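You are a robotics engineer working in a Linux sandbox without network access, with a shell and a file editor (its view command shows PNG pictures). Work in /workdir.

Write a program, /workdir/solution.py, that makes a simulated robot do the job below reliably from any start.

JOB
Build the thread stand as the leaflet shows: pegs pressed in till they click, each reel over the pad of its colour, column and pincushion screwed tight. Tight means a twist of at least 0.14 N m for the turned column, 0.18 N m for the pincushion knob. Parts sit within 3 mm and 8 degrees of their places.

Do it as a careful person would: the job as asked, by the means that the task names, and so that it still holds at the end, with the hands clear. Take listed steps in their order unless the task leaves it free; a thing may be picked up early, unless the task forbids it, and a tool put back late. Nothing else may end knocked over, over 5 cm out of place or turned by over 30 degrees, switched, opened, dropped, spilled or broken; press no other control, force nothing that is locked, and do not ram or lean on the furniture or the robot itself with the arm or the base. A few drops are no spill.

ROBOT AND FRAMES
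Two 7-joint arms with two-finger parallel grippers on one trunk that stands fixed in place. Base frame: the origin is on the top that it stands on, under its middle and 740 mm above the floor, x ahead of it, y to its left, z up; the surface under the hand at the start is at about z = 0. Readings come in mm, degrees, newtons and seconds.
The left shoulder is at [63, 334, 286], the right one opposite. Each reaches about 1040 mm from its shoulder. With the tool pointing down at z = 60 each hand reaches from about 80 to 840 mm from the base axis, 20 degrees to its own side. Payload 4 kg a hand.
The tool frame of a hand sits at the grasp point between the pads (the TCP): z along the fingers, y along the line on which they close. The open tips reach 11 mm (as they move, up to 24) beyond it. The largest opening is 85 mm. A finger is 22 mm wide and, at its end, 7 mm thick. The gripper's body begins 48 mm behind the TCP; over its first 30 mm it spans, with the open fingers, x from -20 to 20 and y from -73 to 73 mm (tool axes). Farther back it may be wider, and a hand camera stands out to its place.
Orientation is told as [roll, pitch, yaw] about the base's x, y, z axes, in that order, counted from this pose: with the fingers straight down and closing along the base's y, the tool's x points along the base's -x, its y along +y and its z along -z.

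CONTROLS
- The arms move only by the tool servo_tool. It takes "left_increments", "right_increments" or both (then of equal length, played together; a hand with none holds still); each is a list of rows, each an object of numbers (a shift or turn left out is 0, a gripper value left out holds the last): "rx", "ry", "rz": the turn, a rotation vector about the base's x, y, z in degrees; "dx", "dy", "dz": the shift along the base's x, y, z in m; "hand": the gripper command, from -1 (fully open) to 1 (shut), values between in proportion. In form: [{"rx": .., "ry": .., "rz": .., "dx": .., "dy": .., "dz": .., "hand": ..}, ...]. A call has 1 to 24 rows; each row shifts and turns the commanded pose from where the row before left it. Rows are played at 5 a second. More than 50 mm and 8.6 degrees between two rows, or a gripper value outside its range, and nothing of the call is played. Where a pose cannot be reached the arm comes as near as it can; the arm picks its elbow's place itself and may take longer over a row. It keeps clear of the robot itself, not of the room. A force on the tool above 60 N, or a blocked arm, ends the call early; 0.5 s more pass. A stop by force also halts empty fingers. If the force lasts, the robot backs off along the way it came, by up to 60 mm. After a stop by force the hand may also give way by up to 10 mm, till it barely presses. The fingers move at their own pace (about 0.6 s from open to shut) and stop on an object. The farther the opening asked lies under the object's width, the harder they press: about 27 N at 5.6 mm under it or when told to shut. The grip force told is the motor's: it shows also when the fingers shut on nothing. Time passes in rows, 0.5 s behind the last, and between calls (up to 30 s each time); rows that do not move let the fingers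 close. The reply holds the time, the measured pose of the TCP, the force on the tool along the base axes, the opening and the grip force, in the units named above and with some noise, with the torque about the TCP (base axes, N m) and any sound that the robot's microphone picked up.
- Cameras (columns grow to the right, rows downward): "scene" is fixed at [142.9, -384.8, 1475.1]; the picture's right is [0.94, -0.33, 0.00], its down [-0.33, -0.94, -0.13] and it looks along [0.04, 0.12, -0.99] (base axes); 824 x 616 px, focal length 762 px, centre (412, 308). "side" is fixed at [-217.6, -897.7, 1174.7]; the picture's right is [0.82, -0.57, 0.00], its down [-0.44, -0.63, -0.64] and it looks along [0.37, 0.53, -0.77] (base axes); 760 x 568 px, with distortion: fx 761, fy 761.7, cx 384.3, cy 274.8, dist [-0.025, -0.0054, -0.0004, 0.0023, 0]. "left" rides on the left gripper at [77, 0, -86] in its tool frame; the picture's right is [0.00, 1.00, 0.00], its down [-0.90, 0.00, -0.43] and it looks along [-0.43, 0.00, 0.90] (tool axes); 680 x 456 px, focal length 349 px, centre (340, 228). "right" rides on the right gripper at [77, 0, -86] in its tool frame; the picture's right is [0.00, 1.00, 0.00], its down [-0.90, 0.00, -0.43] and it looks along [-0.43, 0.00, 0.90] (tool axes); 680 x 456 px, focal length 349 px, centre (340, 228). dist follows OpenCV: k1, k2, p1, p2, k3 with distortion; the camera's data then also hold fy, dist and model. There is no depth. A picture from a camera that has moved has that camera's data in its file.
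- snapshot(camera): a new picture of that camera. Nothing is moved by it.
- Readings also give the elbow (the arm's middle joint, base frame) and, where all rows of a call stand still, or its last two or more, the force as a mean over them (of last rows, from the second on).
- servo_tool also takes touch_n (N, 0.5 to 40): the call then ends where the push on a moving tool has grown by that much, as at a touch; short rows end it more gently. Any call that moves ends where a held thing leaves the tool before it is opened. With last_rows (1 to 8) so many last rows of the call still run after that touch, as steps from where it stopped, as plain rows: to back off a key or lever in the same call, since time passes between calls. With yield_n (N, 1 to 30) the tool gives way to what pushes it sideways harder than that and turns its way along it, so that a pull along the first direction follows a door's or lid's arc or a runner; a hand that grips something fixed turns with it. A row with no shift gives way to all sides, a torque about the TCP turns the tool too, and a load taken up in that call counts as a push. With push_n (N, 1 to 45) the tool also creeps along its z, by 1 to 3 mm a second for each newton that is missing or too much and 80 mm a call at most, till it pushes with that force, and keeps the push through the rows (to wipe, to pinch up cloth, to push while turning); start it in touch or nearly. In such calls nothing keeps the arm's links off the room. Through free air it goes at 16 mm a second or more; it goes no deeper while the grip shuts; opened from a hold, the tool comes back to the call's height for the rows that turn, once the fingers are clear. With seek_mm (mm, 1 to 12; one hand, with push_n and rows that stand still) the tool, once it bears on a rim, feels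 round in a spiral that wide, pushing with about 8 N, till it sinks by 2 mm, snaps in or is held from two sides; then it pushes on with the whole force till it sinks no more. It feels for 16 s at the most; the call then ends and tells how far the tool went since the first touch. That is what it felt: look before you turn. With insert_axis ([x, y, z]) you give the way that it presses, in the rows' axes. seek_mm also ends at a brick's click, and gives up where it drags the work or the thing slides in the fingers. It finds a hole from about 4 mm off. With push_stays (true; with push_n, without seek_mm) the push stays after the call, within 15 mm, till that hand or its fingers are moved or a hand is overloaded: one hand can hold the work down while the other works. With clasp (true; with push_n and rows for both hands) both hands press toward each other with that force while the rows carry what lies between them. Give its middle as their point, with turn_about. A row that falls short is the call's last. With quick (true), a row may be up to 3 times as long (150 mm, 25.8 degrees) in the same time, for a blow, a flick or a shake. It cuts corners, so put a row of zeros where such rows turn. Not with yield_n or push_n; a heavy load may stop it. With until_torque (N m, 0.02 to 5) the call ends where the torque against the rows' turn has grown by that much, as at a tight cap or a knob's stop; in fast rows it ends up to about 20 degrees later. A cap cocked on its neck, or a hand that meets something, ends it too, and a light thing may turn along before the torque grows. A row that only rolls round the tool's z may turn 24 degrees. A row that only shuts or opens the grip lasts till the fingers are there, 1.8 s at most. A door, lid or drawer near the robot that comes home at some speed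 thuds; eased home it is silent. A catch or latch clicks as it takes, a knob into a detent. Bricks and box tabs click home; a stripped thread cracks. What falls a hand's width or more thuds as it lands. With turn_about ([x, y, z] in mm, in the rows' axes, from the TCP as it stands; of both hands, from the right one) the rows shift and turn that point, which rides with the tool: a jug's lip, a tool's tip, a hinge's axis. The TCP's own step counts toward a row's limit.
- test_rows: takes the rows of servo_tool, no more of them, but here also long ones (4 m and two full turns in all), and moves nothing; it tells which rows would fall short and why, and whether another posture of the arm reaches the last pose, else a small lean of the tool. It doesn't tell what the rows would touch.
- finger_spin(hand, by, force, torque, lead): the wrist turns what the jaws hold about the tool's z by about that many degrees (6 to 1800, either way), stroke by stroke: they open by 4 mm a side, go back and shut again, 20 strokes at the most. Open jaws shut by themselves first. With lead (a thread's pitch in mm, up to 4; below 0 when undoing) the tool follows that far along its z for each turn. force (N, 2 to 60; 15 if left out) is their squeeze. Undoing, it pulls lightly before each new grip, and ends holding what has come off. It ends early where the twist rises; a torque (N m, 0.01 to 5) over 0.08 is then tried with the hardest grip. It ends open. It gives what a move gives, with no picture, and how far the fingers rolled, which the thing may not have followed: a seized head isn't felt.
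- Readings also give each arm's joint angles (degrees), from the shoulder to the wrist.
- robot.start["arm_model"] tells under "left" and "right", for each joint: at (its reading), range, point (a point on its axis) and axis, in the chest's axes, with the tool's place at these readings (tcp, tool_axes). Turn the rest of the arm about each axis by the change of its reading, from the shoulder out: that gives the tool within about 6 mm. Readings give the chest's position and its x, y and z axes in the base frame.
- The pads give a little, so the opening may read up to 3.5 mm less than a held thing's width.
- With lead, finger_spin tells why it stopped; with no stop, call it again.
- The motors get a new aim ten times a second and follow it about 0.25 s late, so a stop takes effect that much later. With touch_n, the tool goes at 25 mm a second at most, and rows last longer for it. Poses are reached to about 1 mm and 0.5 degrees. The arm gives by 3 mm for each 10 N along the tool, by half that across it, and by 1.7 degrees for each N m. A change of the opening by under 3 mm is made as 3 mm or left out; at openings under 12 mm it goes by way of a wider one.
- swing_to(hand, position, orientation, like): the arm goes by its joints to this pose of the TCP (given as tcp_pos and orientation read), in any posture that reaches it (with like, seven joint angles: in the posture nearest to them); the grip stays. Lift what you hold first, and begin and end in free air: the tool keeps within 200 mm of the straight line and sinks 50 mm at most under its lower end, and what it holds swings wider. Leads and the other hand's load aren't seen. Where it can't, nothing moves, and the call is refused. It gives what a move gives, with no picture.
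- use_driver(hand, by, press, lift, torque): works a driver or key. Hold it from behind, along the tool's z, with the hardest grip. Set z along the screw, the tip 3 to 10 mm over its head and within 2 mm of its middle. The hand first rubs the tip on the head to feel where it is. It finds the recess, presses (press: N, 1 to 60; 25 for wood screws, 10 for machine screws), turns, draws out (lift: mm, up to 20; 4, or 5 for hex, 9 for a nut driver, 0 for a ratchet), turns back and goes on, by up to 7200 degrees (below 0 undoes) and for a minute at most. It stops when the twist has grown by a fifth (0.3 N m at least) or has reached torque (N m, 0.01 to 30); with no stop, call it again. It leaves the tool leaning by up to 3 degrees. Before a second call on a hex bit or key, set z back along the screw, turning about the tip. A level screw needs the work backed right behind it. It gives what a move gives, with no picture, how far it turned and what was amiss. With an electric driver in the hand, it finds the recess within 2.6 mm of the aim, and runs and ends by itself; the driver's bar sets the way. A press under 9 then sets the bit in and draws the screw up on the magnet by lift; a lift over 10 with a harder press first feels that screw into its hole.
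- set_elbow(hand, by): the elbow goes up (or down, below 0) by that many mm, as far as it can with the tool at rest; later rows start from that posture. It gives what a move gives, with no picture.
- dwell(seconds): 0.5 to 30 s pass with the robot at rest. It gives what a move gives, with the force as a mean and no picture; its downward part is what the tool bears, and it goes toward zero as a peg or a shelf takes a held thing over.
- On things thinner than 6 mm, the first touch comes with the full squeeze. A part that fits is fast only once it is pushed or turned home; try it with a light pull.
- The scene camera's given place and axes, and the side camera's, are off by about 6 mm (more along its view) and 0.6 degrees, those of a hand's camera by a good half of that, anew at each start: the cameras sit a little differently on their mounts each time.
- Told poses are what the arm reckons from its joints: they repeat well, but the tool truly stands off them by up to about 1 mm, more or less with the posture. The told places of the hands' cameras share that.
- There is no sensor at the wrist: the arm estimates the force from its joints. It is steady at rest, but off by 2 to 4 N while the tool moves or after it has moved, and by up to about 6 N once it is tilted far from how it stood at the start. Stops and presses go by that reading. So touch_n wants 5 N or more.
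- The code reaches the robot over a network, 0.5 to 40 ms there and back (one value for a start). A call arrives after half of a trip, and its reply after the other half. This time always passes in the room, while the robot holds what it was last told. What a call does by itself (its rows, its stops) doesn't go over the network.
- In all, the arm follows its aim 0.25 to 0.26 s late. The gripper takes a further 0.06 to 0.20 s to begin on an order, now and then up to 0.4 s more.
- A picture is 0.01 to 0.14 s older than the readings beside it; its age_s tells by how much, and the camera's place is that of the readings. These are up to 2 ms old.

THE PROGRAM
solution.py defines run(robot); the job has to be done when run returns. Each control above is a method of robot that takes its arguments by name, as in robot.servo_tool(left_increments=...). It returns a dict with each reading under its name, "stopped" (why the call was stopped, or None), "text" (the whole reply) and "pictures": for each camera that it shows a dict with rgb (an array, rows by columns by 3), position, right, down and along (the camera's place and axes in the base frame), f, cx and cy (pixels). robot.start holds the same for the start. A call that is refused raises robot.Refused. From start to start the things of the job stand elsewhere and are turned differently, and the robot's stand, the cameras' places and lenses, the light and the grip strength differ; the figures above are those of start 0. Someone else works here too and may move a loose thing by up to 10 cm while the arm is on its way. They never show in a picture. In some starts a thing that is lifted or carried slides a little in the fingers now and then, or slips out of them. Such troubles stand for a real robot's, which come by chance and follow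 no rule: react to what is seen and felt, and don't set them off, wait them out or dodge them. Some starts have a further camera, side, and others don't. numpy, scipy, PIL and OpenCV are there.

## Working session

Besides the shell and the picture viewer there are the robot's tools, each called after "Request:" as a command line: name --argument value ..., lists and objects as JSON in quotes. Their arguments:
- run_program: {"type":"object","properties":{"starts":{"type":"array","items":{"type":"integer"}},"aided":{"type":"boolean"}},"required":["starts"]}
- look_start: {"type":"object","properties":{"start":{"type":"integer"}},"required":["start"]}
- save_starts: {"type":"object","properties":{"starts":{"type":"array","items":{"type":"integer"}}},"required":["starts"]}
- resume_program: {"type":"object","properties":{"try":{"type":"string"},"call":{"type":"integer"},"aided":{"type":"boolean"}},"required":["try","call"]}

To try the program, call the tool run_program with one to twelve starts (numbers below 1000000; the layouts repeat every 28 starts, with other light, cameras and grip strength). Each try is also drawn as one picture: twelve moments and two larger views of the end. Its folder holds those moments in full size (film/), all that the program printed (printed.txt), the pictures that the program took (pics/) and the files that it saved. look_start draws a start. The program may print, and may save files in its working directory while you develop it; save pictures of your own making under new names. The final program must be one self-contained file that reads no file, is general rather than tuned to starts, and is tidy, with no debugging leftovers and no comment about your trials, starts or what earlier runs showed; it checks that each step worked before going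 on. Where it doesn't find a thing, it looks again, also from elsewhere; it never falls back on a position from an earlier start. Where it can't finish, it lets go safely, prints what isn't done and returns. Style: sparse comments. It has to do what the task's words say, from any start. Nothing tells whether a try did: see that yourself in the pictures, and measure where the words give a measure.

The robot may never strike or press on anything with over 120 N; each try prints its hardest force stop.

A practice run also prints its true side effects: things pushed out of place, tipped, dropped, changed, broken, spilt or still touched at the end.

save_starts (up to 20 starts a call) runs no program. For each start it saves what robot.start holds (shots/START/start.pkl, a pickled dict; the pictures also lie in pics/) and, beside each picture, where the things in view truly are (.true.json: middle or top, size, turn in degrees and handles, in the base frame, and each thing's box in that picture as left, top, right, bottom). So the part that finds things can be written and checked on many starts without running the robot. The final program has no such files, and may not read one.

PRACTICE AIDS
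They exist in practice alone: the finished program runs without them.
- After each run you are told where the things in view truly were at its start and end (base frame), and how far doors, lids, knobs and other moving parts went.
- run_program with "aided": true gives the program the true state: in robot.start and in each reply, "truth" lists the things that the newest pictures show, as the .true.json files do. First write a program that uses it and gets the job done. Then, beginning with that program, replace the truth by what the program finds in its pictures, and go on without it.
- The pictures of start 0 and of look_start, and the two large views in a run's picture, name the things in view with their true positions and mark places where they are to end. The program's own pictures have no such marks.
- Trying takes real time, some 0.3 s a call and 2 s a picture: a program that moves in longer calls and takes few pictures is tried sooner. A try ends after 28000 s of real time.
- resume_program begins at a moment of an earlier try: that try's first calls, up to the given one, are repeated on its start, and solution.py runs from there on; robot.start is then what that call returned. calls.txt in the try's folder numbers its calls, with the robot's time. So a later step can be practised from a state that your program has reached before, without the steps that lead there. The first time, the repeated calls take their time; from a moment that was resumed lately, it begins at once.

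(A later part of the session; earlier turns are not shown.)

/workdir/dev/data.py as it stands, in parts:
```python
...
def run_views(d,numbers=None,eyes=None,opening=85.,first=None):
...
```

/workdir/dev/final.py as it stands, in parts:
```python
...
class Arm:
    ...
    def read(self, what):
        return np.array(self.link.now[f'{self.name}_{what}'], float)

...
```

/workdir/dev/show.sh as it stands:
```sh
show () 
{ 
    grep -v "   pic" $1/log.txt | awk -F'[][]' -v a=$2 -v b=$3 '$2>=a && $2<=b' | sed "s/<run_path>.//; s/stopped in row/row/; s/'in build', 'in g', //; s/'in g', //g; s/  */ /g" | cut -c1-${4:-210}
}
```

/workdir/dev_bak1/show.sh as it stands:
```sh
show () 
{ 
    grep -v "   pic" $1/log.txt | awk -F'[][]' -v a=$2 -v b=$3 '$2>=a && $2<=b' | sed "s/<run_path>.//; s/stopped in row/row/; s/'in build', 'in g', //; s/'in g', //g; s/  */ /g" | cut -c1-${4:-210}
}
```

```bash
cd /workdir/runs; . ../dev/show.sh; for d in 018_start111 018_start113 018_start117 018_start118; do echo == $d; grep -v "   pic" $d/log.txt | grep -B14 "peg in the .* pad is not in its place" | sed "s/<run_path>.//; s/stopped in row/row/; s/  */ /g" | cut -c1-200 | head -16; done; cat ../dev/held.py ../dev/t34.py
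```

```text
== 018_start111
[81] #46 swing_to r {} [309.1 -66.8 229.9] F [-1.2 -0.5 0.1] Tz -0.09 w 85.2 
[91] trim right [ 3. -1.9 5.1 -0.1 0.1 -0. ] [0.95, 0.94]
[91] parts 13 yel[180, 312, 26]/16?0.97 peg[225, -279, 42]/0 peg[225, -379, 42]/0 peg[225, -329, 42]/0 peg[225, -229, 42]/0 peg[225, -429, 42]/0 whi[234, 200, 31]/0 red[300, 215, 31]/0 gre[288, 369, 1
[91] STEP peg in the red pad call 51
[120] grasp left spin 225.0 lean 0 False 54 q [ 63. 46. -21. 69. 16. 67. -34.]
[120] refit peg [ 223.9 -231. 42.1] t0.6 err [-1.1 -1. 0.1] tt0 S0.93 moved [-0.9 -1.7 -0. ] 2
[125] #57 servo_tool l {'touch_n': 7.0} [ 223.3 -230.6 74.5] F [-0.8 0.2 -1.5] Tz 0.17 w 20.8 
[132] carried [248.2 -66.9 22. ] spin 300.0 w 8.0 q [ 47. 33. -26. 102. 18. 49. -21.]
[132] held peg [245.7 -65.1 79.4] t7.7 err [ -2.3 0.9 -11.6] tt0 base [-6.5 1. 77.6] was [ 0.1 0. 66. ] tilt 7.2 S0.71 12
[132] foot foot [301.9 -74.4 17.5] t0.0 err [-1.1 -0.4 -0.5] tt0 turn 173.6 [0.95]
[134] #66 servo_tool l {'touch_n': 7.0} [246.7 -64.6 112.2] F [1.5 0.1 0.8] Tz -0.01 w 8.0 
[138] #70 servo_tool l {'touch_n': 7.0} [246.9 -65.5 98.6] F [0. 0. 1.1] Tz 0.18 w 8.0 row 5 (left hand): the force on the tool changed by as much as w 
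[143] foot foot [302.1 -74.4 17.5] t0.0 err [-0.9 -0.4 -0.5] tt0 turn 173.6 [0.95]
[143] height 28.8 peg [247.5 -68.4 62.8] t0.0 err [ 77.5 -20.4 58.8] tt90 [0.36, 0.34, 0.43]
[143] TROUBLE Trouble: the peg in the red pad is not in its place ['in build', 'in g', 'in install', 'in click', 'in check_seat']
== 018_start113
[85] trim right [3.6 1.5 1. 0.2 0.2 0. ] [0.93, 0.93]
[85] parts 13 red[248, 607, 25]/15?0.85 dis[273, -220, 15]/9?0.80 peg[176, -30, 42]/0 peg[176, -130, 42]/0 peg[176, -80, 42]/0 peg[176, 20, 42]/0 peg[177, -180, 42]/0 gre[253, 350, 30]/0 yel[216, 518,
[85] STEP peg in the red pad call 46
[100] #47 set_elbow r {'by': 200} [271.5 197.1 155. ] F [-0.2 -0.1 -0.7] Tz -0.18 w 85.1 
[104] grasp right spin 210.0 lean 0 False 54 q [ 72. 20. 1. 115. -0. 45. -11.]
[104] refit peg [176.4 19.6 41.6] t0.6 err [ 1.4 -0.4 -0.4] tt0 S0.90 moved [ 0.1 -0.4 -0.3] 2
[109] #51 servo_tool r {'touch_n': 7.0} [176. 18.9 73.2] F [0.3 0.5 0.8] Tz 0.02 w 20.7 
[115] carried [213.2 185.4 22. ] spin 75.0 w 8.1 q [73. 41. -1. 83. 1. 57. 1.]
[115] held peg [213.2 182.4 78.2] t6.5 err [ 0.2 -2.6 -12.8] tt0 base [-5.7 1.1 77.5] was [ 0.5 0. 65.4] tilt 6.4 S0.62 12
[115] foot foot [268.6 188. 17.5] t0.0 err [ 1.6 -0. -0.5] tt0 turn 182.7 [0.95]
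[118] #59 servo_tool r {'touch_n': 7.0} [211.6 182.3 112.4] F [-0.1 0.8 -0.7] Tz 0.08 w 8.1 
[122] #63 servo_tool r {'touch_n': 7.0} [212.9 183.6 97.6] F [-0.9 -0.1 2.7] Tz -0.11 w 8.1 
[127] foot foot [268.3 188.2 17.5] t0.0 err [ 1.3 0.2 -0.5] tt0 turn 182.7 [0.92]
[127] height 29.7 peg [213. 185.9 63.7] t0.0 err [63. 33.9 59.7] tt90 [0.31, 0.34, 0.36]
[127] TROUBLE Trouble: the peg in the red pad is not in its place ['in build', 'in g', 'in install', 'in click', 'in check_seat']
== 018_start117
[245] foot foot [ 337.8 -170.5 17.5] t0.0 err [-1.2 0.5 -0.5] tt0 turn 107.3 [0.91]
[248] #147 servo_tool r {'touch_n': 7.0} [ 383.9 -138.9 101.1] F [ 0.2 1.5 -0.8] Tz 0.19 w 7.9 
[251] #151 servo_tool r {'touch_n': 7.0} [ 384.9 -138.4 95.9] F [-1.6 1.3 0.1] Tz 0.07 w 7.9 row 4 (right hand): the force on the tool changed by as much as 
[252] held peg [ 378.4 -141. 91.5] t20.0 err [-4.6 -2. 1.5] tt1 base [-6.7 -0.2 64. ] was [ 9.3 -0.5 63.9] tilt 10.3 S0.63 7
[252] foot foot [ 338.3 -170.5 17.5] t0.0 err [-0.7 0.5 -0.5] tt0 turn 107.3 [0.9]
[255] #155 servo_tool r {'touch_n': 7.0} [ 378.4 -141.1 98.7] F [-0.5 0.1 0.5] Tz 0.16 w 7.9 
[259] #159 servo_tool r {'touch_n': 7.0} [ 379. -141.5 95.5] F [-1.6 0.6 0.5] Tz 0.11 w 7.9 row 4 (right hand): the force on the tool changed by as much as 
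[260] held peg [ 384.3 -137.9 90.3] t0.5 err [-3.7 -1.9 -0.7] tt20 base [-5.4 -0.6 64.3] was [-6.7 -0.2 64. ] tilt 9.9 S0.55 7
[260] foot foot [ 338.8 -170. 17.5] t0.0 err [-0.2 1. -0.5] tt0 turn 107.4 [0.88]
[262] #163 servo_tool r {'touch_n': 7.0} [ 378.9 -141.8 100.5] F [0.5 0.5 1.5] Tz -0.13 w 7.9 
[264] #165 servo_tool r {'touch_n': 7.0} [ 379.2 -142. 95.6] F [0.3 0.7 1.9] Tz 0.00 w 7.9 row 3 (right hand): the force on the tool changed by as much as 
[279] #166 servo_tool r {'push_n': 10.0, 'seek_mm': 5.0, 'insert_axis': [0, 0, -1]} [ 390.7 -133.1 59.7] F [-0.2 0.3 2.4] Tz 0.09 w 7.6 row 4 (right hand): it sank and bears again, or is held from two
[284] foot foot [ 338.8 -170.2 17.5] t0.0 err [-0.2 0.8 -0.5] tt0 turn 107.5 [0.8]
[284] height 29.9 peg [ 383.6 -138.4 63.9] t0.0 err [-32.4 -21.4 40.9] tt53 [0.25, 0.32, 0.38]
[284] TROUBLE Trouble: the peg in the white pad is not in its place ['in build', 'in g', 'in install', 'in click', 'in check_seat']
== 018_start118
[137] STEP peg in the yellow pad call 68
[139] #69 set_elbow l {'by': 200} [333.5 -91.8 150.6] F [-0.6 -1.7 -0.3] Tz 0.01 w 21.5 
[142] grasp left spin 150.0 lean -10 False 54 q [ 76. 61. 1. 35. -9. 87. -75.]
[142] refit peg [ 176.5 -328.1 41.8] t1.6 err [ 1.5 0.9 -0.2] tt0 S0.94 moved [-0.5 0.6 -0.2] 2
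[147] #73 servo_tool l {'touch_n': 7.0} [ 178.1 -327.8 73.1] F [-0.9 -1.4 1.2] Tz -0.05 w 21.5 
[154] carried [277.4 -56.9 22. ] spin 300.0 w 8.1 q [ 53. 38. -11. 91. 7. 62. -7.]
[154] held peg [277.6 -53.7 83.1] t8.5 err [ 0.6 1.3 -7.9] tt2 base [ 2.1 -1.2 73.4] was [ 8.9 -0. 65.3] tilt -1.2 S0.78 12
[154] foot foot [ 282.9 -111. 17.5] t0.0 err [ 0.9 1. -0.5] tt0 turn 23.6 [0.96]
[157] #80 servo_tool l {'touch_n': 7.0} [276.6 -55.9 108.4] F [-0.5 -1.5 0.7] Tz 0.00 w 8.1 
[161] #84 servo_tool l {'touch_n': 7.0} [276.9 -56.1 98.2] F [-0.5 -0.9 0.4] Tz -0.10 w 8.1 row 5 (left hand): the force on the tool changed by as much as w 
[162] #85 servo_tool l {'touch_n': 14.0} [276.9 -56.5 98.2] F [-2.1 1.4 12.3] Tz -0.09 w 8.1 
[162] #86 servo_tool l {'touch_n': 14.0} [278.2 -58.9 96.4] F [-1.2 -0.4 17. ] Tz -0.03 w 8.1 
[168] foot foot [ 282.9 -111.3 17.5] t0.0 err [ 0.9 0.7 -0.5] tt0 turn 23.6 [0.94]
[168] height 29.2 peg [277.4 -56.7 63.2] t0.0 err [-54.6 33.3 7.2] tt0 [0.1, 0.12, 0.16]
[168] TROUBLE Trouble: the peg in the yellow pad is not in its place ['in build', 'in g', 'in install', 'in click', 'in check_seat']
exec(open('lib.py').read())
import re
SH={s.name:s.shape for s in STEPS}
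def held_views(pattern,name='peg',first=True):
    """Records of the first held fit after each carry: view, assumed hold, true middle, true tilt."""
    out=[]
    for d in sorted(glob.glob('../runs/'+pattern)):
        L=open(d+'/log.txt').read().splitlines(); trims={}; w=46; fresh=False
        for i,l in enumerate(L):
            m=re.search(r'trim (\w+) \[(.*?)\]',l)
            if m: trims[m[1]]=np.array(m[2].split(),float)
            m=re.search(r'grasp \w+ spin \S+ lean (\S+)',l)
            if m: lean=float(m[1])
            m=re.search(r'carried.* w ([\d.]+)',l)
            if m: w=float(m[1]); fresh=True
            m=re.search(r'held (.*?) \[(.*?)\] t\S+ err \[(.*?)\] tt(\d+) base \[(.*?)\] was \[(.*?)\] tilt (\S+) S(\S+)',l)
            if m and fresh and name in m[1]:
                fresh=False
                n=int(L[i-1].split()[-2]); eyes,(v,)=run_views(os.path.basename(d),[n],opening=w)
                v.eye.trim=trims[v.name]; mid,err,base,was=(np.array(m[k].split(),float) for k in (2,3,5,6))
                ax=v.pose[1].T@UP if 'carried [' in L[i-2] or 1 else 0
                ax=unit(ax*[1,0,1])
                out.append((d[-3:]+':%d'%n,v,Thing(m[1],SH[m[1]],was,ax),mid-err,int(m[4]),float(m[8]),err))
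    return out
import pickle,numpy as np,sys
for name in ('peg','reel','column','knob','dish'):
    rows=pickle.load(open(f'/tmp/held_{name}.pkl','rb'))
    for lab,sc in (('sup',lambda f:f[:,6]),('slide',lambda f:f[:,9]),('mix',lambda f:(f[:,6]+f[:,9])/2),('tilt',lambda f:f[:,10]),('mix3',lambda f:(f[:,6]+f[:,9]+f[:,10])/3)):
        m=[];t=[]
        for s,f in rows:
            good=(np.linalg.norm(f[:,2:4],axis=1)<2.5)&(abs(f[:,4])<3.5); bad=np.linalg.norm(f[:,2:4],axis=1)>3.2
            x=sc(f); m.append(x[good].max()-x[bad].max() if good.any() else -1); t.append(x[0])
        print(name,lab,len(m),'margin',np.percentile(m,[0,5,15,50]).round(2),'first',np.percentile(t,[0,5,50]).round(2))
```

```bash
cd /workdir/runs; cat 01[5-8]_*/log.txt | grep "  held" | sed "s/  */ /g" | awk '{print $3}' | sort | uniq -c; python - <<'E'
import re,glob,numpy as np
rows=[]
for f in sorted(glob.glob('/workdir/runs/01[3-8]_*/log.txt')):
    for l in open(f):
        if '  held' in l and 'err' in l:
            name=l.split()[2]
            v=[np.array(x.split(),float) for x in re.findall(r'\[([-\d\. e+]+)\]',l)]
            if len(v)<5: continue
            t,mid,err,base,was=v[:5]
            tilt=float(re.search(r'tilt ([-\d.]+)',l).group(1)); S=float(re.search(r'S([-\d.]+)',l).group(1))
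            tt=int(re.search(r'tt(\d+)',l).group(1))
            rows.append((f.split('/')[-2],name,t[0],np.linalg.norm(base-was),err,tilt,S,tt,base-was))
for n in ('peg','column','knob','dish','reel'):
    r=[x for x in rows if x[1]==n or (n=='reel' and x[1] not in('peg','column','knob','dish'))]
    print(n,len(r),'big change',sum(x[3]>3 for x in r))
    for x in r:
        if x[3]>3 or np.abs(x[4]).max()>2.5: print('   ',x[0],x[2],'chg',x[8].round(1),'err',x[4],'tilt',x[5],'S',x[6],'tt',x[7])
E
```

```text
     18 blue
     21 column
     15 dish
     21 green
     16 knob
    153 peg
     19 red
     17 white
     17 yellowTraceback (most recent call last):
  File "<stdin>", line 10, in <module>
AttributeError: 'NoneType' object has no attribute 'group'
```

```bash
cd /workdir/runs; python - <<'E'
import re,glob,numpy as np
rows=[]
for f in sorted(glob.glob('/workdir/runs/01[3-8]_*/log.txt')):
    for l in open(f):
        if '  held' in l and 'err' in l and 'tilt' in l and ' S' in l:
            name=l.split()[2]
            v=[np.array(x.split(),float) for x in re.findall(r'\[([-\d\. e+]+)\]',l)]
            if len(v)<5: continue
            t,mid,err,base,was=v[:5]
            tilt=float(re.search(r'tilt ([-\d.]+)',l).group(1)); S=float(re.search(r'S([-\d.]+)',l).group(1))
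            tt=int(re.search(r'tt(\d+)',l).group(1))
            rows.append((f.split('/')[-2],name,t[0],np.linalg.norm(base-was),err,tilt,S,tt,base-was))
for n in ('peg','column','knob','dish','reel'):
    r=[x for x in rows if x[1]==n or (n=='reel' and x[1] not in('peg','column','knob','dish'))]
    print(n,len(r),'big change',sum(x[3]>3 for x in r), 'S pct',np.percentile([x[6] for x in r],[0,10,50]))
    for x in r:
        if x[3]>3 or np.abs(x[4]).max()>2.5: print('   ',x[0],x[2],'chg',x[8].round(1),'err',x[4],'tilt',x[5],'S',x[6],'tt',x[7])
E
grep -h -i "slid\|slip" 01[0-8]_*/printed.txt | sort | uniq -c
```

```text
peg 121 big change 15 S pct [0.55 0.68 0.88]
    017_start101 189.0 chg [-0.7 -0.6  2.3] err [ 0.   1.6 -2.6] tilt -0.5 S 0.82 tt 0
    017_start103 235.0 chg [ 0.1 -1.   3.2] err [-0.4  2.1 -3.1] tilt 8.4 S 0.81 tt 1
    017_start105 115.0 chg [-3.1  0.4 -1.1] err [-1.2  0.7  0.8] tilt 3.3 S 0.63 tt 1
    018_start110 212.0 chg [-1.1 -1.   2.8] err [ 0.1  0.9 -3.5] tilt 9.6 S 0.87 tt 0
    018_start111 132.0 chg [-6.6  1.  11.6] err [ -2.3   0.9 -11.6] tilt 7.2 S 0.71 tt 0
    018_start111 569.0 chg [-2.6 -0.9 -1.4] err [-0.3  0.6  1.3] tilt 61.5 S 0.72 tt 2
    018_start112 157.0 chg [-1.6 -0.7  3.8] err [-0.4  1.1 -4.8] tilt 10.4 S 0.76 tt 0
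    018_start113 115.0 chg [-6.2  1.1 12.1] err [  0.2  -2.6 -12.8] tilt 6.4 S 0.62 tt 0
    018_start113 464.0 chg [-3.4  0.5  2.8] err [ 0.5 -0.8 -4.3] tilt 59.1 S 0.6 tt 178
    018_start113 497.0 chg [-5.8 -0.2 10.5] err [  2.1  -0.  -10.8] tilt 53.8 S 0.71 tt 1
    018_start114 126.0 chg [ 1.9  0.9 -3.9] err [-1.4 -1.8  3.6] tilt -1.4 S 0.77 tt 0
    018_start114 304.0 chg [ 0.9  0.8 -3.6] err [-1.1 -2.   2.5] tilt 10.4 S 0.83 tt 1
    018_start114 454.0 chg [-0.1 -0.3 -0.6] err [-0.1  2.8 -1.6] tilt 62.5 S 0.71 tt 4
    018_start114 474.0 chg [2.3 0.2 2.5] err [ 1.1  0.6 -0.9] tilt 63.3 S 0.88 tt 1
    018_start117 209.0 chg [ 1.6 -1.2 16.7] err [ -2.    1.1 -17.2] tilt -8.8 S 0.59 tt 0
    018_start117 252.0 chg [-16.    0.3   0.1] err [-4.6 -2.   1.5] tilt 10.3 S 0.63 tt 1
    018_start117 260.0 chg [ 1.3 -0.4  0.3] err [-3.7 -1.9 -0.7] tilt 9.9 S 0.55 tt 20
    018_start118 123.0 chg [-0.6 -0.3 -2.9] err [ 1.1 -2.5  2.8] tilt 1.5 S 0.66 tt 1
    018_start118 154.0 chg [-6.8 -1.2  8.1] err [ 0.6  1.3 -7.9] tilt -1.2 S 0.78 tt 2
column 21 big change 4 S pct [0.58 0.59 0.7 ]
    017_start105 530.0 chg [3.8 0.3 1.8] err [-1.6  0.1 -1.9] tilt -3.0 S 0.58 tt 4
    018_start104 875.0 chg [ 2.5  0.9 -2.2] err [-0.5 -0.4  0.6] tilt -119.9 S 0.89 tt 90
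    018_start115 475.0 chg [-5.8  1.2 -0.4] err [-2.9 -0.3 -0.8] tilt 4.6 S 0.63 tt 1
    018_start115 484.0 chg [5.  0.  0.3] err [-2.3 -0.2 -1.5] tilt 0.0 S 0.69 tt 4
knob 16 big change 2 S pct [0.44  0.545 0.665]
    017_start105 712.0 chg [ 3.6 -0.6  0.2] err [-0.1  1.2 -0.3] tilt -1.1 S 0.64 tt 3
    017_start109 693.0 chg [-5.1  0.4  4.3] err [-3.1 -0.8 -7.4] tilt 57.4 S 0.44 tt 31
dish 15 big change 0 S pct [0.84 0.86 0.89]
reel 92 big change 4 S pct [0.8   0.88  0.925]
    017_start100 368.0 chg [1.3 0.8 3.4] err [-0.1 -0.5 -0.8] tilt -10.7 S 0.94 tt 1
    017_start102 344.0 chg [ 2.4 -0.   2.7] err [-0.3 -0.2 -0.7] tilt -44.9 S 0.88 tt 180
    017_start105 374.0 chg [ 0.3 -1.1 -6.8] err [-1.   0.9 -0.9] tilt -0.6 S 0.9 tt 180
    017_start105 496.0 chg [ 4.7  1.5 -0.2] err [-1.5 -0.9 -0. ] tilt 57.9 S 0.91 tt 178
```

```bash
cd /workdir/dev; cat lib.py data.py | head -80; cat > t35.py <<'E'
exec(open('lib.py').read())
cases=[('018_start111',132),('018_start113',115),('018_start117',209),('018_start117',252),('018_start118',154),('018_start114',126),('018_start112',157),('018_start118',123)]
ims=[]
for d,t in cases:
    L=open(f'../runs/{d}/log.txt').read().splitlines()
    i=[k for k,l in enumerate(L) if l.startswith(f'[{t}]') and '  held' in l][0]
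    n=int(L[i-1].split()[-2])
    eyes,(v,)=run_views(d,[n],opening=8)
    ims.append(cv2.resize(v.rgb[130:330,270:410],None,fx=2.5,fy=2.5,interpolation=cv2.INTER_CUBIC))
from PIL import Image
Image.fromarray(np.vstack([np.hstack(ims[:4]),np.hstack(ims[4:])])).save('../my/m1.png')
E
python t35.py
```

```text
import time,sys,os
for f in ('p1_geom','p3_arm','p2a_view','p2b_find','p2c_scene','p4_plan','data','truthlib'):
    if os.path.exists(f+'.py'): exec(compile(open(f+'.py').read(),f+'.py','exec'))
np.set_printoptions(precision=2,suppress=True,linewidth=200)
class _A:
    def __init__(s,y): s.shoulder=np.array([60.,y,286.])
BODIES=trunk([_A(330),_A(-330)])
def make_views(shots):
    eyes={'left':Eye(),'right':Eye()}; out=[]
    for sh in shots:
        v=View(sh['cam'],eyes[sh['hand']],sh['pose'],sh['opening'],BODIES); v.tag=sh['tag']; v.name=sh['hand']; v.truth=sh['truth']; out.append(v)
    return eyes,out
def draw(view,things,others=(),zoom=3,pad=25,size=None):
    P=[]
    for t in things:
        p,_=contour(t,view.camera()[0],1.5); P.append(p[view.sees(p,[*things,*others])])
    uv=view.project(np.concatenate(P))
    if len(uv)<3: return None
    lo=np.maximum(uv.min(0)-pad,0).astype(int); hi=np.minimum(uv.max(0)+pad,view.size).astype(int)
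    if size: zoom=size/(hi-lo).max()
    im=cv2.resize(view.picture['rgb'][lo[1]:hi[1],lo[0]:hi[0],::-1],None,fx=zoom,fy=zoom,interpolation=cv2.INTER_CUBIC)
    for q in (uv-lo+.5)*zoom-.5: cv2.circle(im,tuple((q*16).round().astype(int)),14,(255,0,255),-1,cv2.LINE_AA,4)
    return im
def sheet(ims,cols,name='../my/m1.png'):
    ims=[i for i in ims if i is not None]
    H=max(i.shape[0] for i in ims); W=max(i.shape[1] for i in ims)
    ims=[np.pad(i,((0,H-i.shape[0]),(0,W-i.shape[1]),(0,0))) for i in ims]
    while len(ims)%cols: ims.append(np.zeros_like(ims[0]))
    cv2.imwrite(name,np.vstack([np.hstack(ims[i:i+cols]) for i in range(0,len(ims),cols)]))
def calibrated(s,shots):
    W=pickle.load(open('worlds.pkl','rb'))[s]
    eyes,views=make_views(shots)
    for h in eyes: eyes[h].trim=W['trim'][h].copy()
    return eyes,views
import glob,pickle,re
def load_runs(pattern='../runs/009_start*'):
    out={}
    for d in sorted(glob.glob(pattern)):
        try: D=pickle.load(open(d+'/shots.pkl','rb'))
        except Exception: continue
        s=int(re.search(r'start(\d+)',d).group(1))
        for sh in D['shots']:
            sh['cam']['rgb']=cv2.imdecode(sh['png'],1)[:,:,::-1].copy()
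        out[s]=D['shots']
    return out
def merged_truth(shots):
    th={}
    for sh in shots:
        for t in sh['truth']:
            th[(t['name'],round(t['centre'][1]/10) if 'peg' in t['name'] else 0)]=t
    return list(th.values())
def old_view(f,eye,opening=85.):
    o=pickle.load(open(f'../runs/{f}.pkl','rb')); h,c=list(o['pictures'].items())[0]
    Rc=np.column_stack([c['right'],c['down'],c['along']]); Rt=Rc@np.column_stack([[0,1,0],[-.903,0,-.4297],[-.4297,0,.903]]).T
    v=View(c,eye,(c['position']-Rt@[77,0,-86.5],Rt),opening,BODIES); v.tag=f.split('/')[1]; v.name=h; v.truth=o['truth']; return v
import json
def run_views(d,numbers=None,eyes=None,opening=85.,first=None):
    eyes=eyes or {'left':Eye(),'right':Eye()}; out=[]
    fs=[f for f in sorted(glob.glob(f'../runs/{d}/pics/*.json'),key=lambda f:int(os.path.basename(f).split('_')[0])) if not os.path.basename(f).startswith('000') and 'true' not in f]
    if numbers is not None: fs=[fs[i-1] for i in numbers if i<=len(fs)]
    for f in fs:
        c=json.load(open(f)); h=os.path.basename(f)[:-5].split('_')[1]
        c={k:(np.array(v) if isinstance(v,list) else v) for k,v in c.items()}
        c['rgb']=cv2.imread(f[:-5]+'.png')[:,:,::-1].copy()
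        Rc=np.column_stack([c['right'],c['down'],c['along']]); Rt=Rc@np.column_stack([[0,1,0],[-.903,0,-.4297],[-.4297,0,.903]]).T
        v=View(c,eyes[h],(c['position']-Rt@[77,0,-86.5],Rt),opening,BODIES); v.tag=os.path.basename(f)[:-5]; v.name=h; out.append(v)
    return eyes,out
```

View /workdir/my/m1.png

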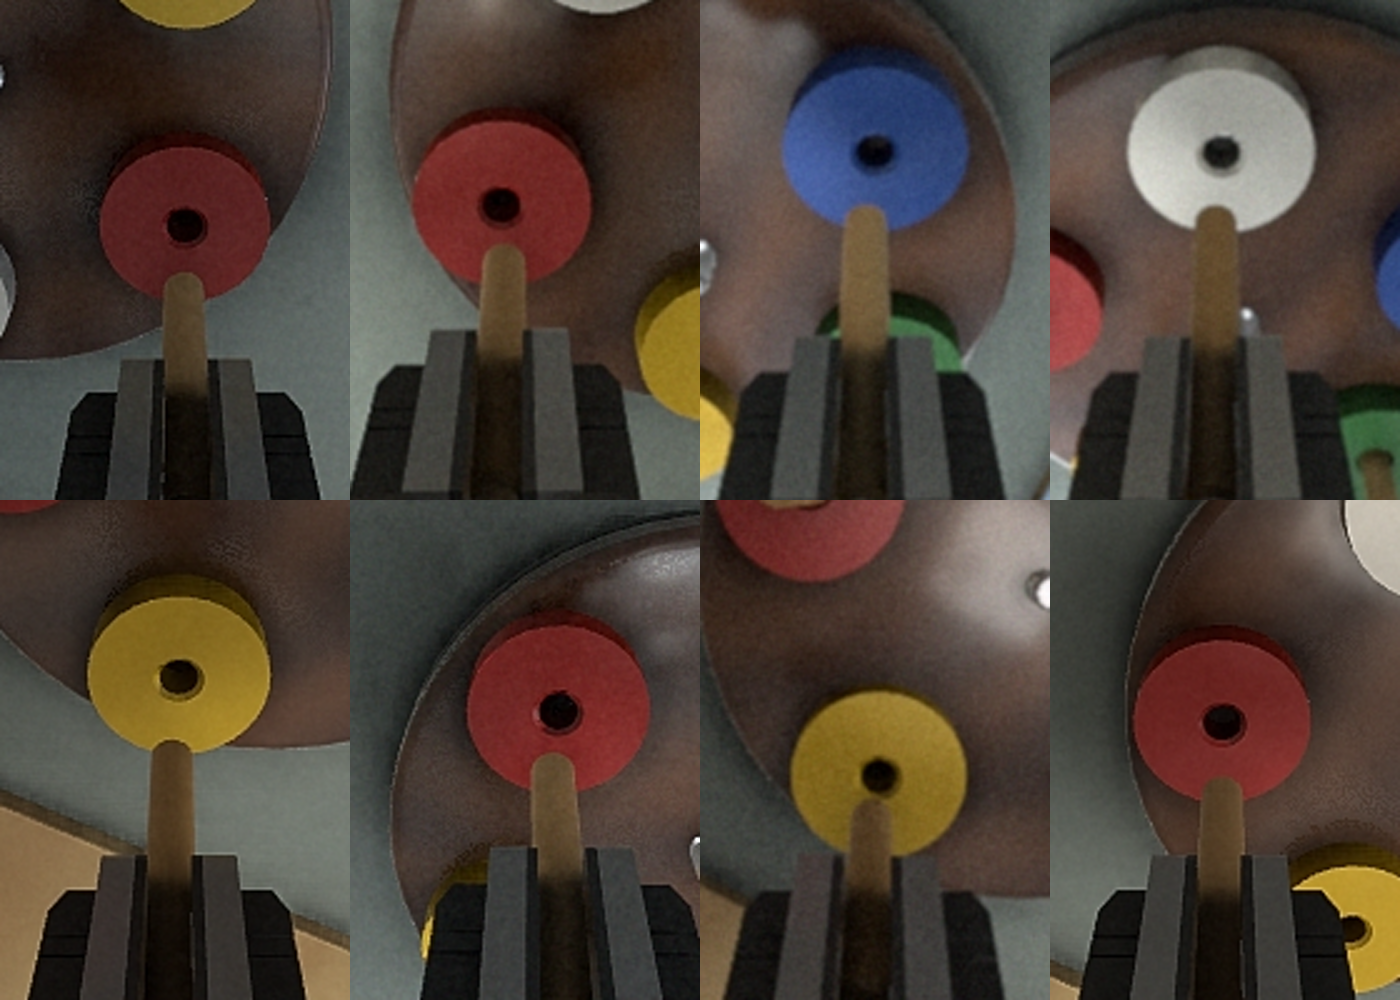

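```bash
cd /workdir/runs; python - <<'E'
import re,glob,numpy as np,collections
C=collections.Counter()
for f in sorted(glob.glob('/workdir/runs/01[3-8]_*/log.txt')):
    L=open(f).read().splitlines(); step=None; held=0
    for i,l in enumerate(L):
        if 'STEP' in l: step=l.split()[2] if 'reel' not in l else 'reel'; C[step]+=1
        if "'touch_n': 14" in l:
            C[step,'14']+=1
            print(f.split('/')[-2],step,re.sub(' +',' ',l)[:110], '| prev z',re.sub(' +',' ',L[i-1])[38:62], '| next', re.sub(' +',' ',L[i+1])[:60])
print(C)
E
```

```text
014_start78 peg [296] #172 servo_tool r {'touch_n': 14.0} [ 345.7 -165.5 88.3] F [-2.1 -0.3 12. ] Tz 0.05 w 8.0  | prev z 0} [ 345.4 -165.7 88.4]  | next [298] #173 servo_tool r {} [ 346.8 -165.1 86.9] F [-3.8 -1.6
014_start79 peg [118] #61 servo_tool r {'touch_n': 14.0} [171.2 194. 89.5] F [ 1.9 -3.7 10.7] Tz 0.13 w 8.0  | prev z } [171.1 193.5 89.7] F [ | next [119] #62 servo_tool r {'touch_n': 14.0} [171.6 194.7 89.1] 
014_start79 peg [119] #62 servo_tool r {'touch_n': 14.0} [171.6 194.7 89.1] F [ 1.3 -3.8 16. ] Tz 0.14 w 8.0  | prev z 0} [171.2 194. 89.5] F [ | next [120] #63 servo_tool r {} [171.8 196. 84. ] F [-0.2 -4.1 21.
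014_start79 peg [206] #119 servo_tool l {'touch_n': 14.0} [268. 155. 90.] F [-0.6 0. 0.8] Tz 0.10 w 7.6 stopped in row 2 (left | prev z 0} [267.9 155.3 90. ] F  | next [207] #120 servo_tool l {'touch_n': 14.0} [268.1 154.9 90. ]
014_start79 peg [207] #120 servo_tool l {'touch_n': 14.0} [268.1 154.9 90. ] F [-0.8 -0.5 0.1] Tz 0.03 w 7.6 stopped in row 2  | prev z .0} [268. 155. 90.] F [- | next [208] #121 servo_tool l {} [268.3 154. 88.3] F [-2.1 0.7 17.
014_start79 peg [293] #180 servo_tool r {'touch_n': 14.0} [213.3 244.7 88.6] F [ 1.3 -2.6 8.8] Tz -0.03 w 8.0  | prev z 0} [213.2 244.2 88.8] F  | next [298] pic 47 right
014_start81 peg [295] #181 servo_tool l {'touch_n': 14.0} [343.1 -86.2 89.1] F [0.6 3.8 7.6] Tz 0.04 w 8.1  | prev z 0} [343. -86.1 89.2] F [ | next [296] #182 servo_tool l {'touch_n': 14.0} [343.2 -86.5 88.9]
014_start81 peg [296] #182 servo_tool l {'touch_n': 14.0} [343.2 -86.5 88.9] F [ 0.3 3.7 15.2] Tz 0.02 w 8.1  | prev z .0} [343.1 -86.2 89.1] F | next [297] #183 servo_tool l {} [344. -87.9 83.7] F [ 0. 2.4 22.2
014_start81 peg [425] #270 servo_tool l {'touch_n': 14.0} [238.5 -87.5 88.9] F [-0.2 1.1 13.1] Tz -0.11 w 8.1  | prev z 0} [238.5 -87. 89.1] F [ | next [431] pic 72 left
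014_start83 peg [211] #128 servo_tool l {'touch_n': 14.0} [350.6 -44.6 88.8] F [-0.8 2.6 10. ] Tz 0.08 w 7.9  | prev z 0} [350.7 -44.4 89. ] F  | next [212] #129 servo_tool l {'touch_n': 14.0} [351.1 -45.3 88.6]
014_start83 peg [212] #129 servo_tool l {'touch_n': 14.0} [351.1 -45.3 88.6] F [-1. 2.7 16.4] Tz 0.04 w 7.9  | prev z .0} [350.6 -44.6 88.8] F | next [213] #130 servo_tool l {} [351.5 -46.1 86.1] F [-2.3 6.3 27
014_start85 peg [116] #60 servo_tool r {'touch_n': 14.0} [212.8 187.1 90.7] F [ 0.1 -1.1 10.2] Tz 0.08 w 7.6  | prev z } [212.5 186.4 90.8] F [ | next [117] #61 servo_tool r {'touch_n': 14.0} [213.2 188.3 90.2] 
014_start85 peg [117] #61 servo_tool r {'touch_n': 14.0} [213.2 188.3 90.2] F [-0.1 -0.8 15.8] Tz 0.11 w 7.6  | prev z 0} [212.8 187.1 90.7] F  | next [119] #62 servo_tool r {} [213.4 189.2 86.2] F [-1.5 -3.1 20
014_start85 peg [144] #84 servo_tool r {'touch_n': 14.0} [252.7 135.6 90.4] F [-0.8 -0.9 10.3] Tz 0.07 w 7.6  | prev z } [252.4 135.1 90.7] F [ | next [145] #85 servo_tool r {'touch_n': 14.0} [253.2 136.8 89.3] 
014_start85 peg [145] #85 servo_tool r {'touch_n': 14.0} [253.2 136.8 89.3] F [ 0. -0.6 16.4] Tz 0.05 w 7.6 ['heard: snap']  | prev z 0} [252.7 135.6 90.4] F  | next [149] pic 22 right
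014_start85 peg [546] #339 servo_tool r {'touch_n': 14.0} [325.7 139.3 90.7] F [-0.5 2.7 9.1] Tz 0.16 w 7.9  | prev z 0} [325.9 138.9 91.1] F  | next [547] #340 servo_tool r {'touch_n': 14.0} [325.9 139.7 89.6]
014_start85 peg [547] #340 servo_tool r {'touch_n': 14.0} [325.9 139.7 89.6] F [-1.9 2.7 16.4] Tz 0.01 w 7.6  | prev z .0} [325.7 139.3 90.7] F | next [552] pic 88 right
014_start86 peg [404] #256 servo_tool r {'touch_n': 14.0} [347.9 -83.9 86.5] F [ 1.7 -0.5 8.9] Tz 0.02 w 7.6 ['heard: snap']  | prev z 0} [347.8 -83.8 87.6] F  | next [408] pic 69 right
014_start87 peg [192] #106 servo_tool l {'touch_n': 14.0} [306.6 79. 90.5] F [-1.2 -0.3 -0.9] Tz 0.13 w 8.0 stopped in row 2 ( | prev z 0} [306.6 79. 90.5] F [- | next [194] #107 servo_tool l {'touch_n': 14.0} [306.6 79. 90.5] F
014_start87 peg [194] #107 servo_tool l {'touch_n': 14.0} [306.6 79. 90.5] F [-1.4 -0.2 -0.7] Tz 0.12 w 8.0 stopped in row 2 ( | prev z .0} [306.6 79. 90.5] F [ | next [198] pic 32 left
015_start88 peg [135] #70 servo_tool l {'touch_n': 14.0} [166.7 -29.9 87.7] F [0.3 0.2 8.3] Tz -0.14 w 8.1  | prev z } [166.5 -29.7 87.8] F [ | next [136] #71 servo_tool l {'touch_n': 14.0} [166.1 -30.7 86.7] 
015_start88 peg [136] #71 servo_tool l {'touch_n': 14.0} [166.1 -30.7 86.7] F [ 0. 0.5 16.7] Tz -0.10 w 7.6 ['heard: snap']  | prev z 0} [166.7 -29.9 87.7] F  | next [139] pic 21 left
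015_start88 peg [174] #107 servo_tool l {'touch_n': 14.0} [212.8 -73.9 87.1] F [-1. 0.9 8.6] Tz -0.07 w 7.6 ['heard: snap']  | prev z 0} [212.9 -73.9 88.3] F  | next [177] pic 26 left
015_start89 peg [137] #74 servo_tool l {'touch_n': 14.0} [ 322.3 -117. 88.5] F [0.5 1.7 9.5] Tz 0.00 w 8.0  | prev z } [ 321.7 -116.7 88.7] F | next [138] #75 servo_tool l {'touch_n': 14.0} [ 322.6 -118.2 88.3
015_start89 peg [138] #75 servo_tool l {'touch_n': 14.0} [ 322.6 -118.2 88.3] F [ 0.1 1.2 15.3] Tz 0.07 w 8.0  | prev z 0} [ 322.3 -117. 88.5] F | next [139] #76 servo_tool l {} [ 323.3 -119.5 85.9] F [ 1.8 3.1 2
015_start90 peg [166] #93 servo_tool l {'touch_n': 14.0} [ 319.7 -156. 86.7] F [-3.1 -2.4 9.1] Tz -0.11 w 8.0  | prev z } [ 319.7 -155.9 86.9] F | next [168] #94 servo_tool l {'touch_n': 14.0} [ 319.8 -156.4 86.6
015_start90 peg [168] #94 servo_tool l {'touch_n': 14.0} [ 319.8 -156.4 86.6] F [-3.2 -0.1 14.9] Tz -0.12 w 8.0  | prev z 0} [ 319.7 -156. 86.7] F | next [169] #95 servo_tool l {} [ 320. -156.6 85.1] F [-5.9 5.5 25
015_start92 peg [159] #92 servo_tool l {'touch_n': 14.0} [ 376. -110.8 89.2] F [-1.3 1. 8.3] Tz -0.15 w 7.7  | prev z } [ 376. -110.7 89.3] F  | next [164] pic 23 left
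015_start95 peg [163] #91 servo_tool l {'touch_n': 14.0} [ 273.4 -164.9 89.5] F [ 0.2 0.5 11.5] Tz -0.08 w 8.0  | prev z } [ 273.2 -164.9 89.7] F | next [165] #92 servo_tool l {} [ 273.9 -165.6 88.1] F [-0.7 3.5 2
015_start96 peg [133] #68 servo_tool l {'touch_n': 14.0} [ 302.5 -152.4 88.2] F [-2.1 0.8 9.8] Tz 0.20 w 7.9  | prev z } [ 302.4 -152.1 88.4] F | next [134] #69 servo_tool l {'touch_n': 14.0} [ 303. -152.9 86.8]
015_start96 peg [134] #69 servo_tool l {'touch_n': 14.0} [ 303. -152.9 86.8] F [-1. 3.3 14.5] Tz 0.14 w 7.9 ['heard: snap']  | prev z 0} [ 302.5 -152.4 88.2]  | next [138] pic 20 left
015_start97 peg [158] #91 servo_tool l {'touch_n': 14.0} [ 317.9 -129.2 88.6] F [-2.5 1. 8.4] Tz 0.23 w 8.2  | prev z } [ 317.7 -128.8 88.9] F | next [159] #92 servo_tool l {} [ 318.1 -129.6 87.6] F [-4.2 3.9 1
017_start100 peg [159] #94 servo_tool r {'touch_n': 14.0} [241.7 153.5 88.9] F [-0.6 -2.2 9.5] Tz 0.18 w 7.6  | prev z } [241.4 152.8 88.9] F [ | next [160] #95 servo_tool r {'touch_n': 14.0} [242.1 154.9 88.4] 
017_start100 peg [160] #95 servo_tool r {'touch_n': 14.0} [242.1 154.9 88.4] F [-0.5 -2.6 17.3] Tz 0.12 w 7.6  | prev z 0} [241.7 153.5 88.9] F  | next [162] #96 servo_tool r {} [242. 155.5 85.4] F [-3.2 -5.4 26.
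017_start101 peg [170] #84 servo_tool l {'touch_n': 14.0} [ 324.2 -105.8 88.7] F [-0.6 0.7 10.6] Tz 0.13 w 8.1  | prev z } [ 323.9 -105.2 89. ] F | next [171] #85 servo_tool l {'touch_n': 14.0} [ 325.1 -107.1 88.1
017_start101 peg [171] #85 servo_tool l {'touch_n': 14.0} [ 325.1 -107.1 88.1] F [-1.2 1. 16.7] Tz 0.07 w 7.5  | prev z 0} [ 324.2 -105.8 88.7]  | next [173] #86 servo_tool l {} [ 325.4 -108. 85. ] F [-2.2 1.8 23
017_start103 peg [242] #150 servo_tool l {'touch_n': 14.0} [260.8 -23. 96.2] F [-0.2 -1. -0.3] Tz 0.08 w 8.1 stopped in row 3 ( | prev z 0} [261.1 -23.2 96.5] F  | next [243] #151 servo_tool l {'touch_n': 14.0} [261.2 -23.2 87.8]
017_start103 peg [243] #151 servo_tool l {'touch_n': 14.0} [261.2 -23.2 87.8] F [-1.5 -0.9 2.5] Tz 0.05 w 8.1  | prev z .0} [260.8 -23. 96.2] F  | next [248] pic 30 left
017_start108 peg [117] #67 servo_tool r {'touch_n': 14.0} [288.7 252.1 89.1] F [ 0.8 -5.4 9. ] Tz 0.17 w 7.5  | prev z } [288.6 251.8 89.2] F [ | next [118] #68 servo_tool r {'touch_n': 14.0} [289. 252.8 88.9] F
017_start108 peg [118] #68 servo_tool r {'touch_n': 14.0} [289. 252.8 88.9] F [ 0.5 -5.4 13.6] Tz 0.22 w 7.5  | prev z 0} [288.7 252.1 89.1] F  | next [119] #69 servo_tool r {} [289.2 254. 85.6] F [ 0.9 -5.4 20.
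017_start108 peg [246] #165 servo_tool r {'touch_n': 14.0} [269.7 191.6 89.6] F [-0.4 -2.2 8.9] Tz 0.19 w 7.5  | prev z 0} [269.5 191.4 89.7] F  | next [247] #166 servo_tool r {'touch_n': 14.0} [269.8 191.6 89.5]
017_start108 peg [247] #166 servo_tool r {'touch_n': 14.0} [269.8 191.6 89.5] F [-0.4 -3.5 17.1] Tz 0.08 w 7.5  | prev z .0} [269.7 191.6 89.6] F | next [249] #167 servo_tool r {} [271. 193.7 87. ] F [ 0.5 -3.7 23
018_start110 peg [220] #128 servo_tool l {'touch_n': 14.0} [ 356.4 -180.7 96.6] F [ 0.1 -1.3 1.1] Tz 0.11 w 7.5 stopped in row  | prev z 0} [ 356.2 -180. 97.1] F | next [221] #129 servo_tool l {'touch_n': 14.0} [ 356.5 -179.6 89.
018_start110 peg [221] #129 servo_tool l {'touch_n': 14.0} [ 356.5 -179.6 89. ] F [ 1.7 -2.2 1.8] Tz 0.09 w 7.5  | prev z .0} [ 356.4 -180.7 96.6] | next [226] pic 33 left
018_start110 peg [328] #200 servo_tool l {'touch_n': 14.0} [ 269. -106.8 83.4] F [ 0.6 0.1 11.2] Tz 0.20 w 7.5  | prev z 0} [ 269.3 -106.7 83.7]  | next [333] pic 47 left
018_start112 peg [135] #71 servo_tool l {'touch_n': 14.0} [ 412.2 -138.1 88. ] F [-1.4 -0.5 10.3] Tz -0.04 w 8.0  | prev z } [ 412. -137.7 88.2] F  | next [136] #72 servo_tool l {'touch_n': 14.0} [ 413. -139.4 87.7]
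018_start112 peg [136] #72 servo_tool l {'touch_n': 14.0} [ 413. -139.4 87.7] F [-1.2 -0.8 16.2] Tz -0.10 w 8.0  | prev z 0} [ 412.2 -138.1 88. ]  | next [137] #73 servo_tool l {} [ 413.1 -140.2 82.5] F [-2.2 -0.5 
018_start112 peg [164] #94 servo_tool l {'touch_n': 14.0} [367.3 -90.7 97.2] F [-1.1 2.6 13.3] Tz 0.12 w 8.0  | prev z } [367. -90.3 97.1] F [  | next [165] #95 servo_tool l {'touch_n': 14.0} [367.9 -90.6 86.1] 
018_start112 peg [165] #95 servo_tool l {'touch_n': 14.0} [367.9 -90.6 86.1] F [-0.7 -0.7 8.5] Tz 0.09 w 7.7 ['heard: snap']  | prev z 0} [367.3 -90.7 97.2] F  | next [168] STEP peg in the green pad call 98
018_start113 peg [256] #155 servo_tool r {'touch_n': 14.0} [311.5 226.3 88.8] F [-0.5 -2.2 7.6] Tz -0.06 w 8.1  | prev z 0} [311.3 226.1 88.9] F  | next [257] #156 servo_tool r {'touch_n': 14.0} [311.4 226.3 88.7]
018_start113 peg [257] #156 servo_tool r {'touch_n': 14.0} [311.4 226.3 88.7] F [-0.9 -4.1 14.1] Tz -0.09 w 8.1  | prev z .0} [311.5 226.3 88.8] F | next [258] #157 servo_tool r {} [312. 227.2 87.7] F [-1.6 -6.5 23
018_start114 peg [134] #66 servo_tool l {'touch_n': 14.0} [343.9 -87.2 88.3] F [ 0.1 1.3 15.2] Tz 0.07 w 7.6  | prev z } [343.1 -86. 88.4] F [  | next [134] #67 servo_tool l {'touch_n': 14.0} [344.4 -88. 84.8] F
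018_start114 peg [134] #67 servo_tool l {'touch_n': 14.0} [344.4 -88. 84.8] F [-0.1 0.8 21. ] Tz 0.16 w 7.6 ['heard: snap']  | prev z 0} [343.9 -87.2 88.3] F  | next [138] STEP peg in the yellow pad call 70
018_start114 peg [311] #168 servo_tool l {'touch_n': 14.0} [238.6 -86.3 88. ] F [ 0.9 2. 14.2] Tz 0.12 w 8.1  | prev z 0} [238.2 -85.1 88.4] F  | next [312] #169 servo_tool l {'touch_n': 14.0} [238.8 -86.8 87. ]
018_start114 peg [312] #169 servo_tool l {'touch_n': 14.0} [238.8 -86.8 87. ] F [ 0.6 3.6 23.8] Tz 0.01 w 8.1 ['heard: snap']  | prev z .0} [238.6 -86.3 88. ] F | next [316] STEP peg in the white pad call 172
018_start115 peg [136] #76 servo_tool r {'touch_n': 14.0} [250.3 111.8 89.1] F [-1.5 -1.2 7.2] Tz 0.02 w 7.5  | prev z } [250.2 111.3 89.2] F [ | next [137] #77 servo_tool r {'touch_n': 14.0} [250.9 112.8 88.7] 
018_start115 peg [137] #77 servo_tool r {'touch_n': 14.0} [250.9 112.8 88.7] F [-1.2 -1.4 15.4] Tz 0.11 w 7.5  | prev z 0} [250.3 111.8 89.1] F  | next [138] #78 servo_tool r {} [251.1 113.7 81.2] F [-1.5 -0.4 16
018_start116 peg [214] #125 servo_tool l {'touch_n': 14.0} [269.8 -43.8 89.5] F [-1.3 1.4 13. ] Tz -0.02 w 7.6  | prev z 0} [269.5 -43.2 89.6] F  | next [215] #126 servo_tool l {'touch_n': 14.0} [270.4 -45.2 88.5]
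018_start116 peg [215] #126 servo_tool l {'touch_n': 14.0} [270.4 -45.2 88.5] F [-1.2 1.5 18.6] Tz -0.05 w 7.6  | prev z .0} [269.8 -43.8 89.5] F | next [217] #127 servo_tool l {} [270.6 -45.8 83.4] F [-2. 1.6 24.
018_start117 peg [357] #219 servo_tool l {'touch_n': 14.0} [ 389.1 -122.8 90.5] F [ 1.6 1. 11.2] Tz -0.01 w 7.6  | prev z 0} [ 389.1 -122.8 90.8]  | next [358] #220 servo_tool l {} [ 389.1 -123.5 89. ] F [ 2. 2. 21
018_start118 peg [131] #63 servo_tool l {'touch_n': 14.0} [332.4 -89.5 88.4] F [-1.8 -0.2 15.1] Tz 0.15 w 7.8  | prev z } [332.1 -89.2 88.7] F [ | next [132] #64 servo_tool l {'touch_n': 14.0} [333.6 -91.6 85.5] 
018_start118 peg [132] #64 servo_tool l {'touch_n': 14.0} [333.6 -91.6 85.5] F [-1. -0.7 21.2] Tz 0.24 w 7.8  | prev z 0} [332.4 -89.5 88.4] F  | next [133] #65 servo_tool l {} [333.6 -92.2 81.1] F [-2.3 -0.7 25
018_start118 peg [162] #85 servo_tool l {'touch_n': 14.0} [276.9 -56.5 98.2] F [-2.1 1.4 12.3] Tz -0.09 w 8.1  | prev z } [276.9 -56.1 98.2] F [ | next [162] #86 servo_tool l {'touch_n': 14.0} [278.2 -58.9 96.4] 
018_start118 peg [162] #86 servo_tool l {'touch_n': 14.0} [278.2 -58.9 96.4] F [-1.2 -0.4 17. ] Tz -0.03 w 8.1  | prev z 0} [276.9 -56.5 98.2] F  | next [168] pic 21 left
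Counter({'peg': 271, 'reel': 134, ('peg', '14'): 64, 'knob': 43, 'column': 40, 'dish': 36})
```

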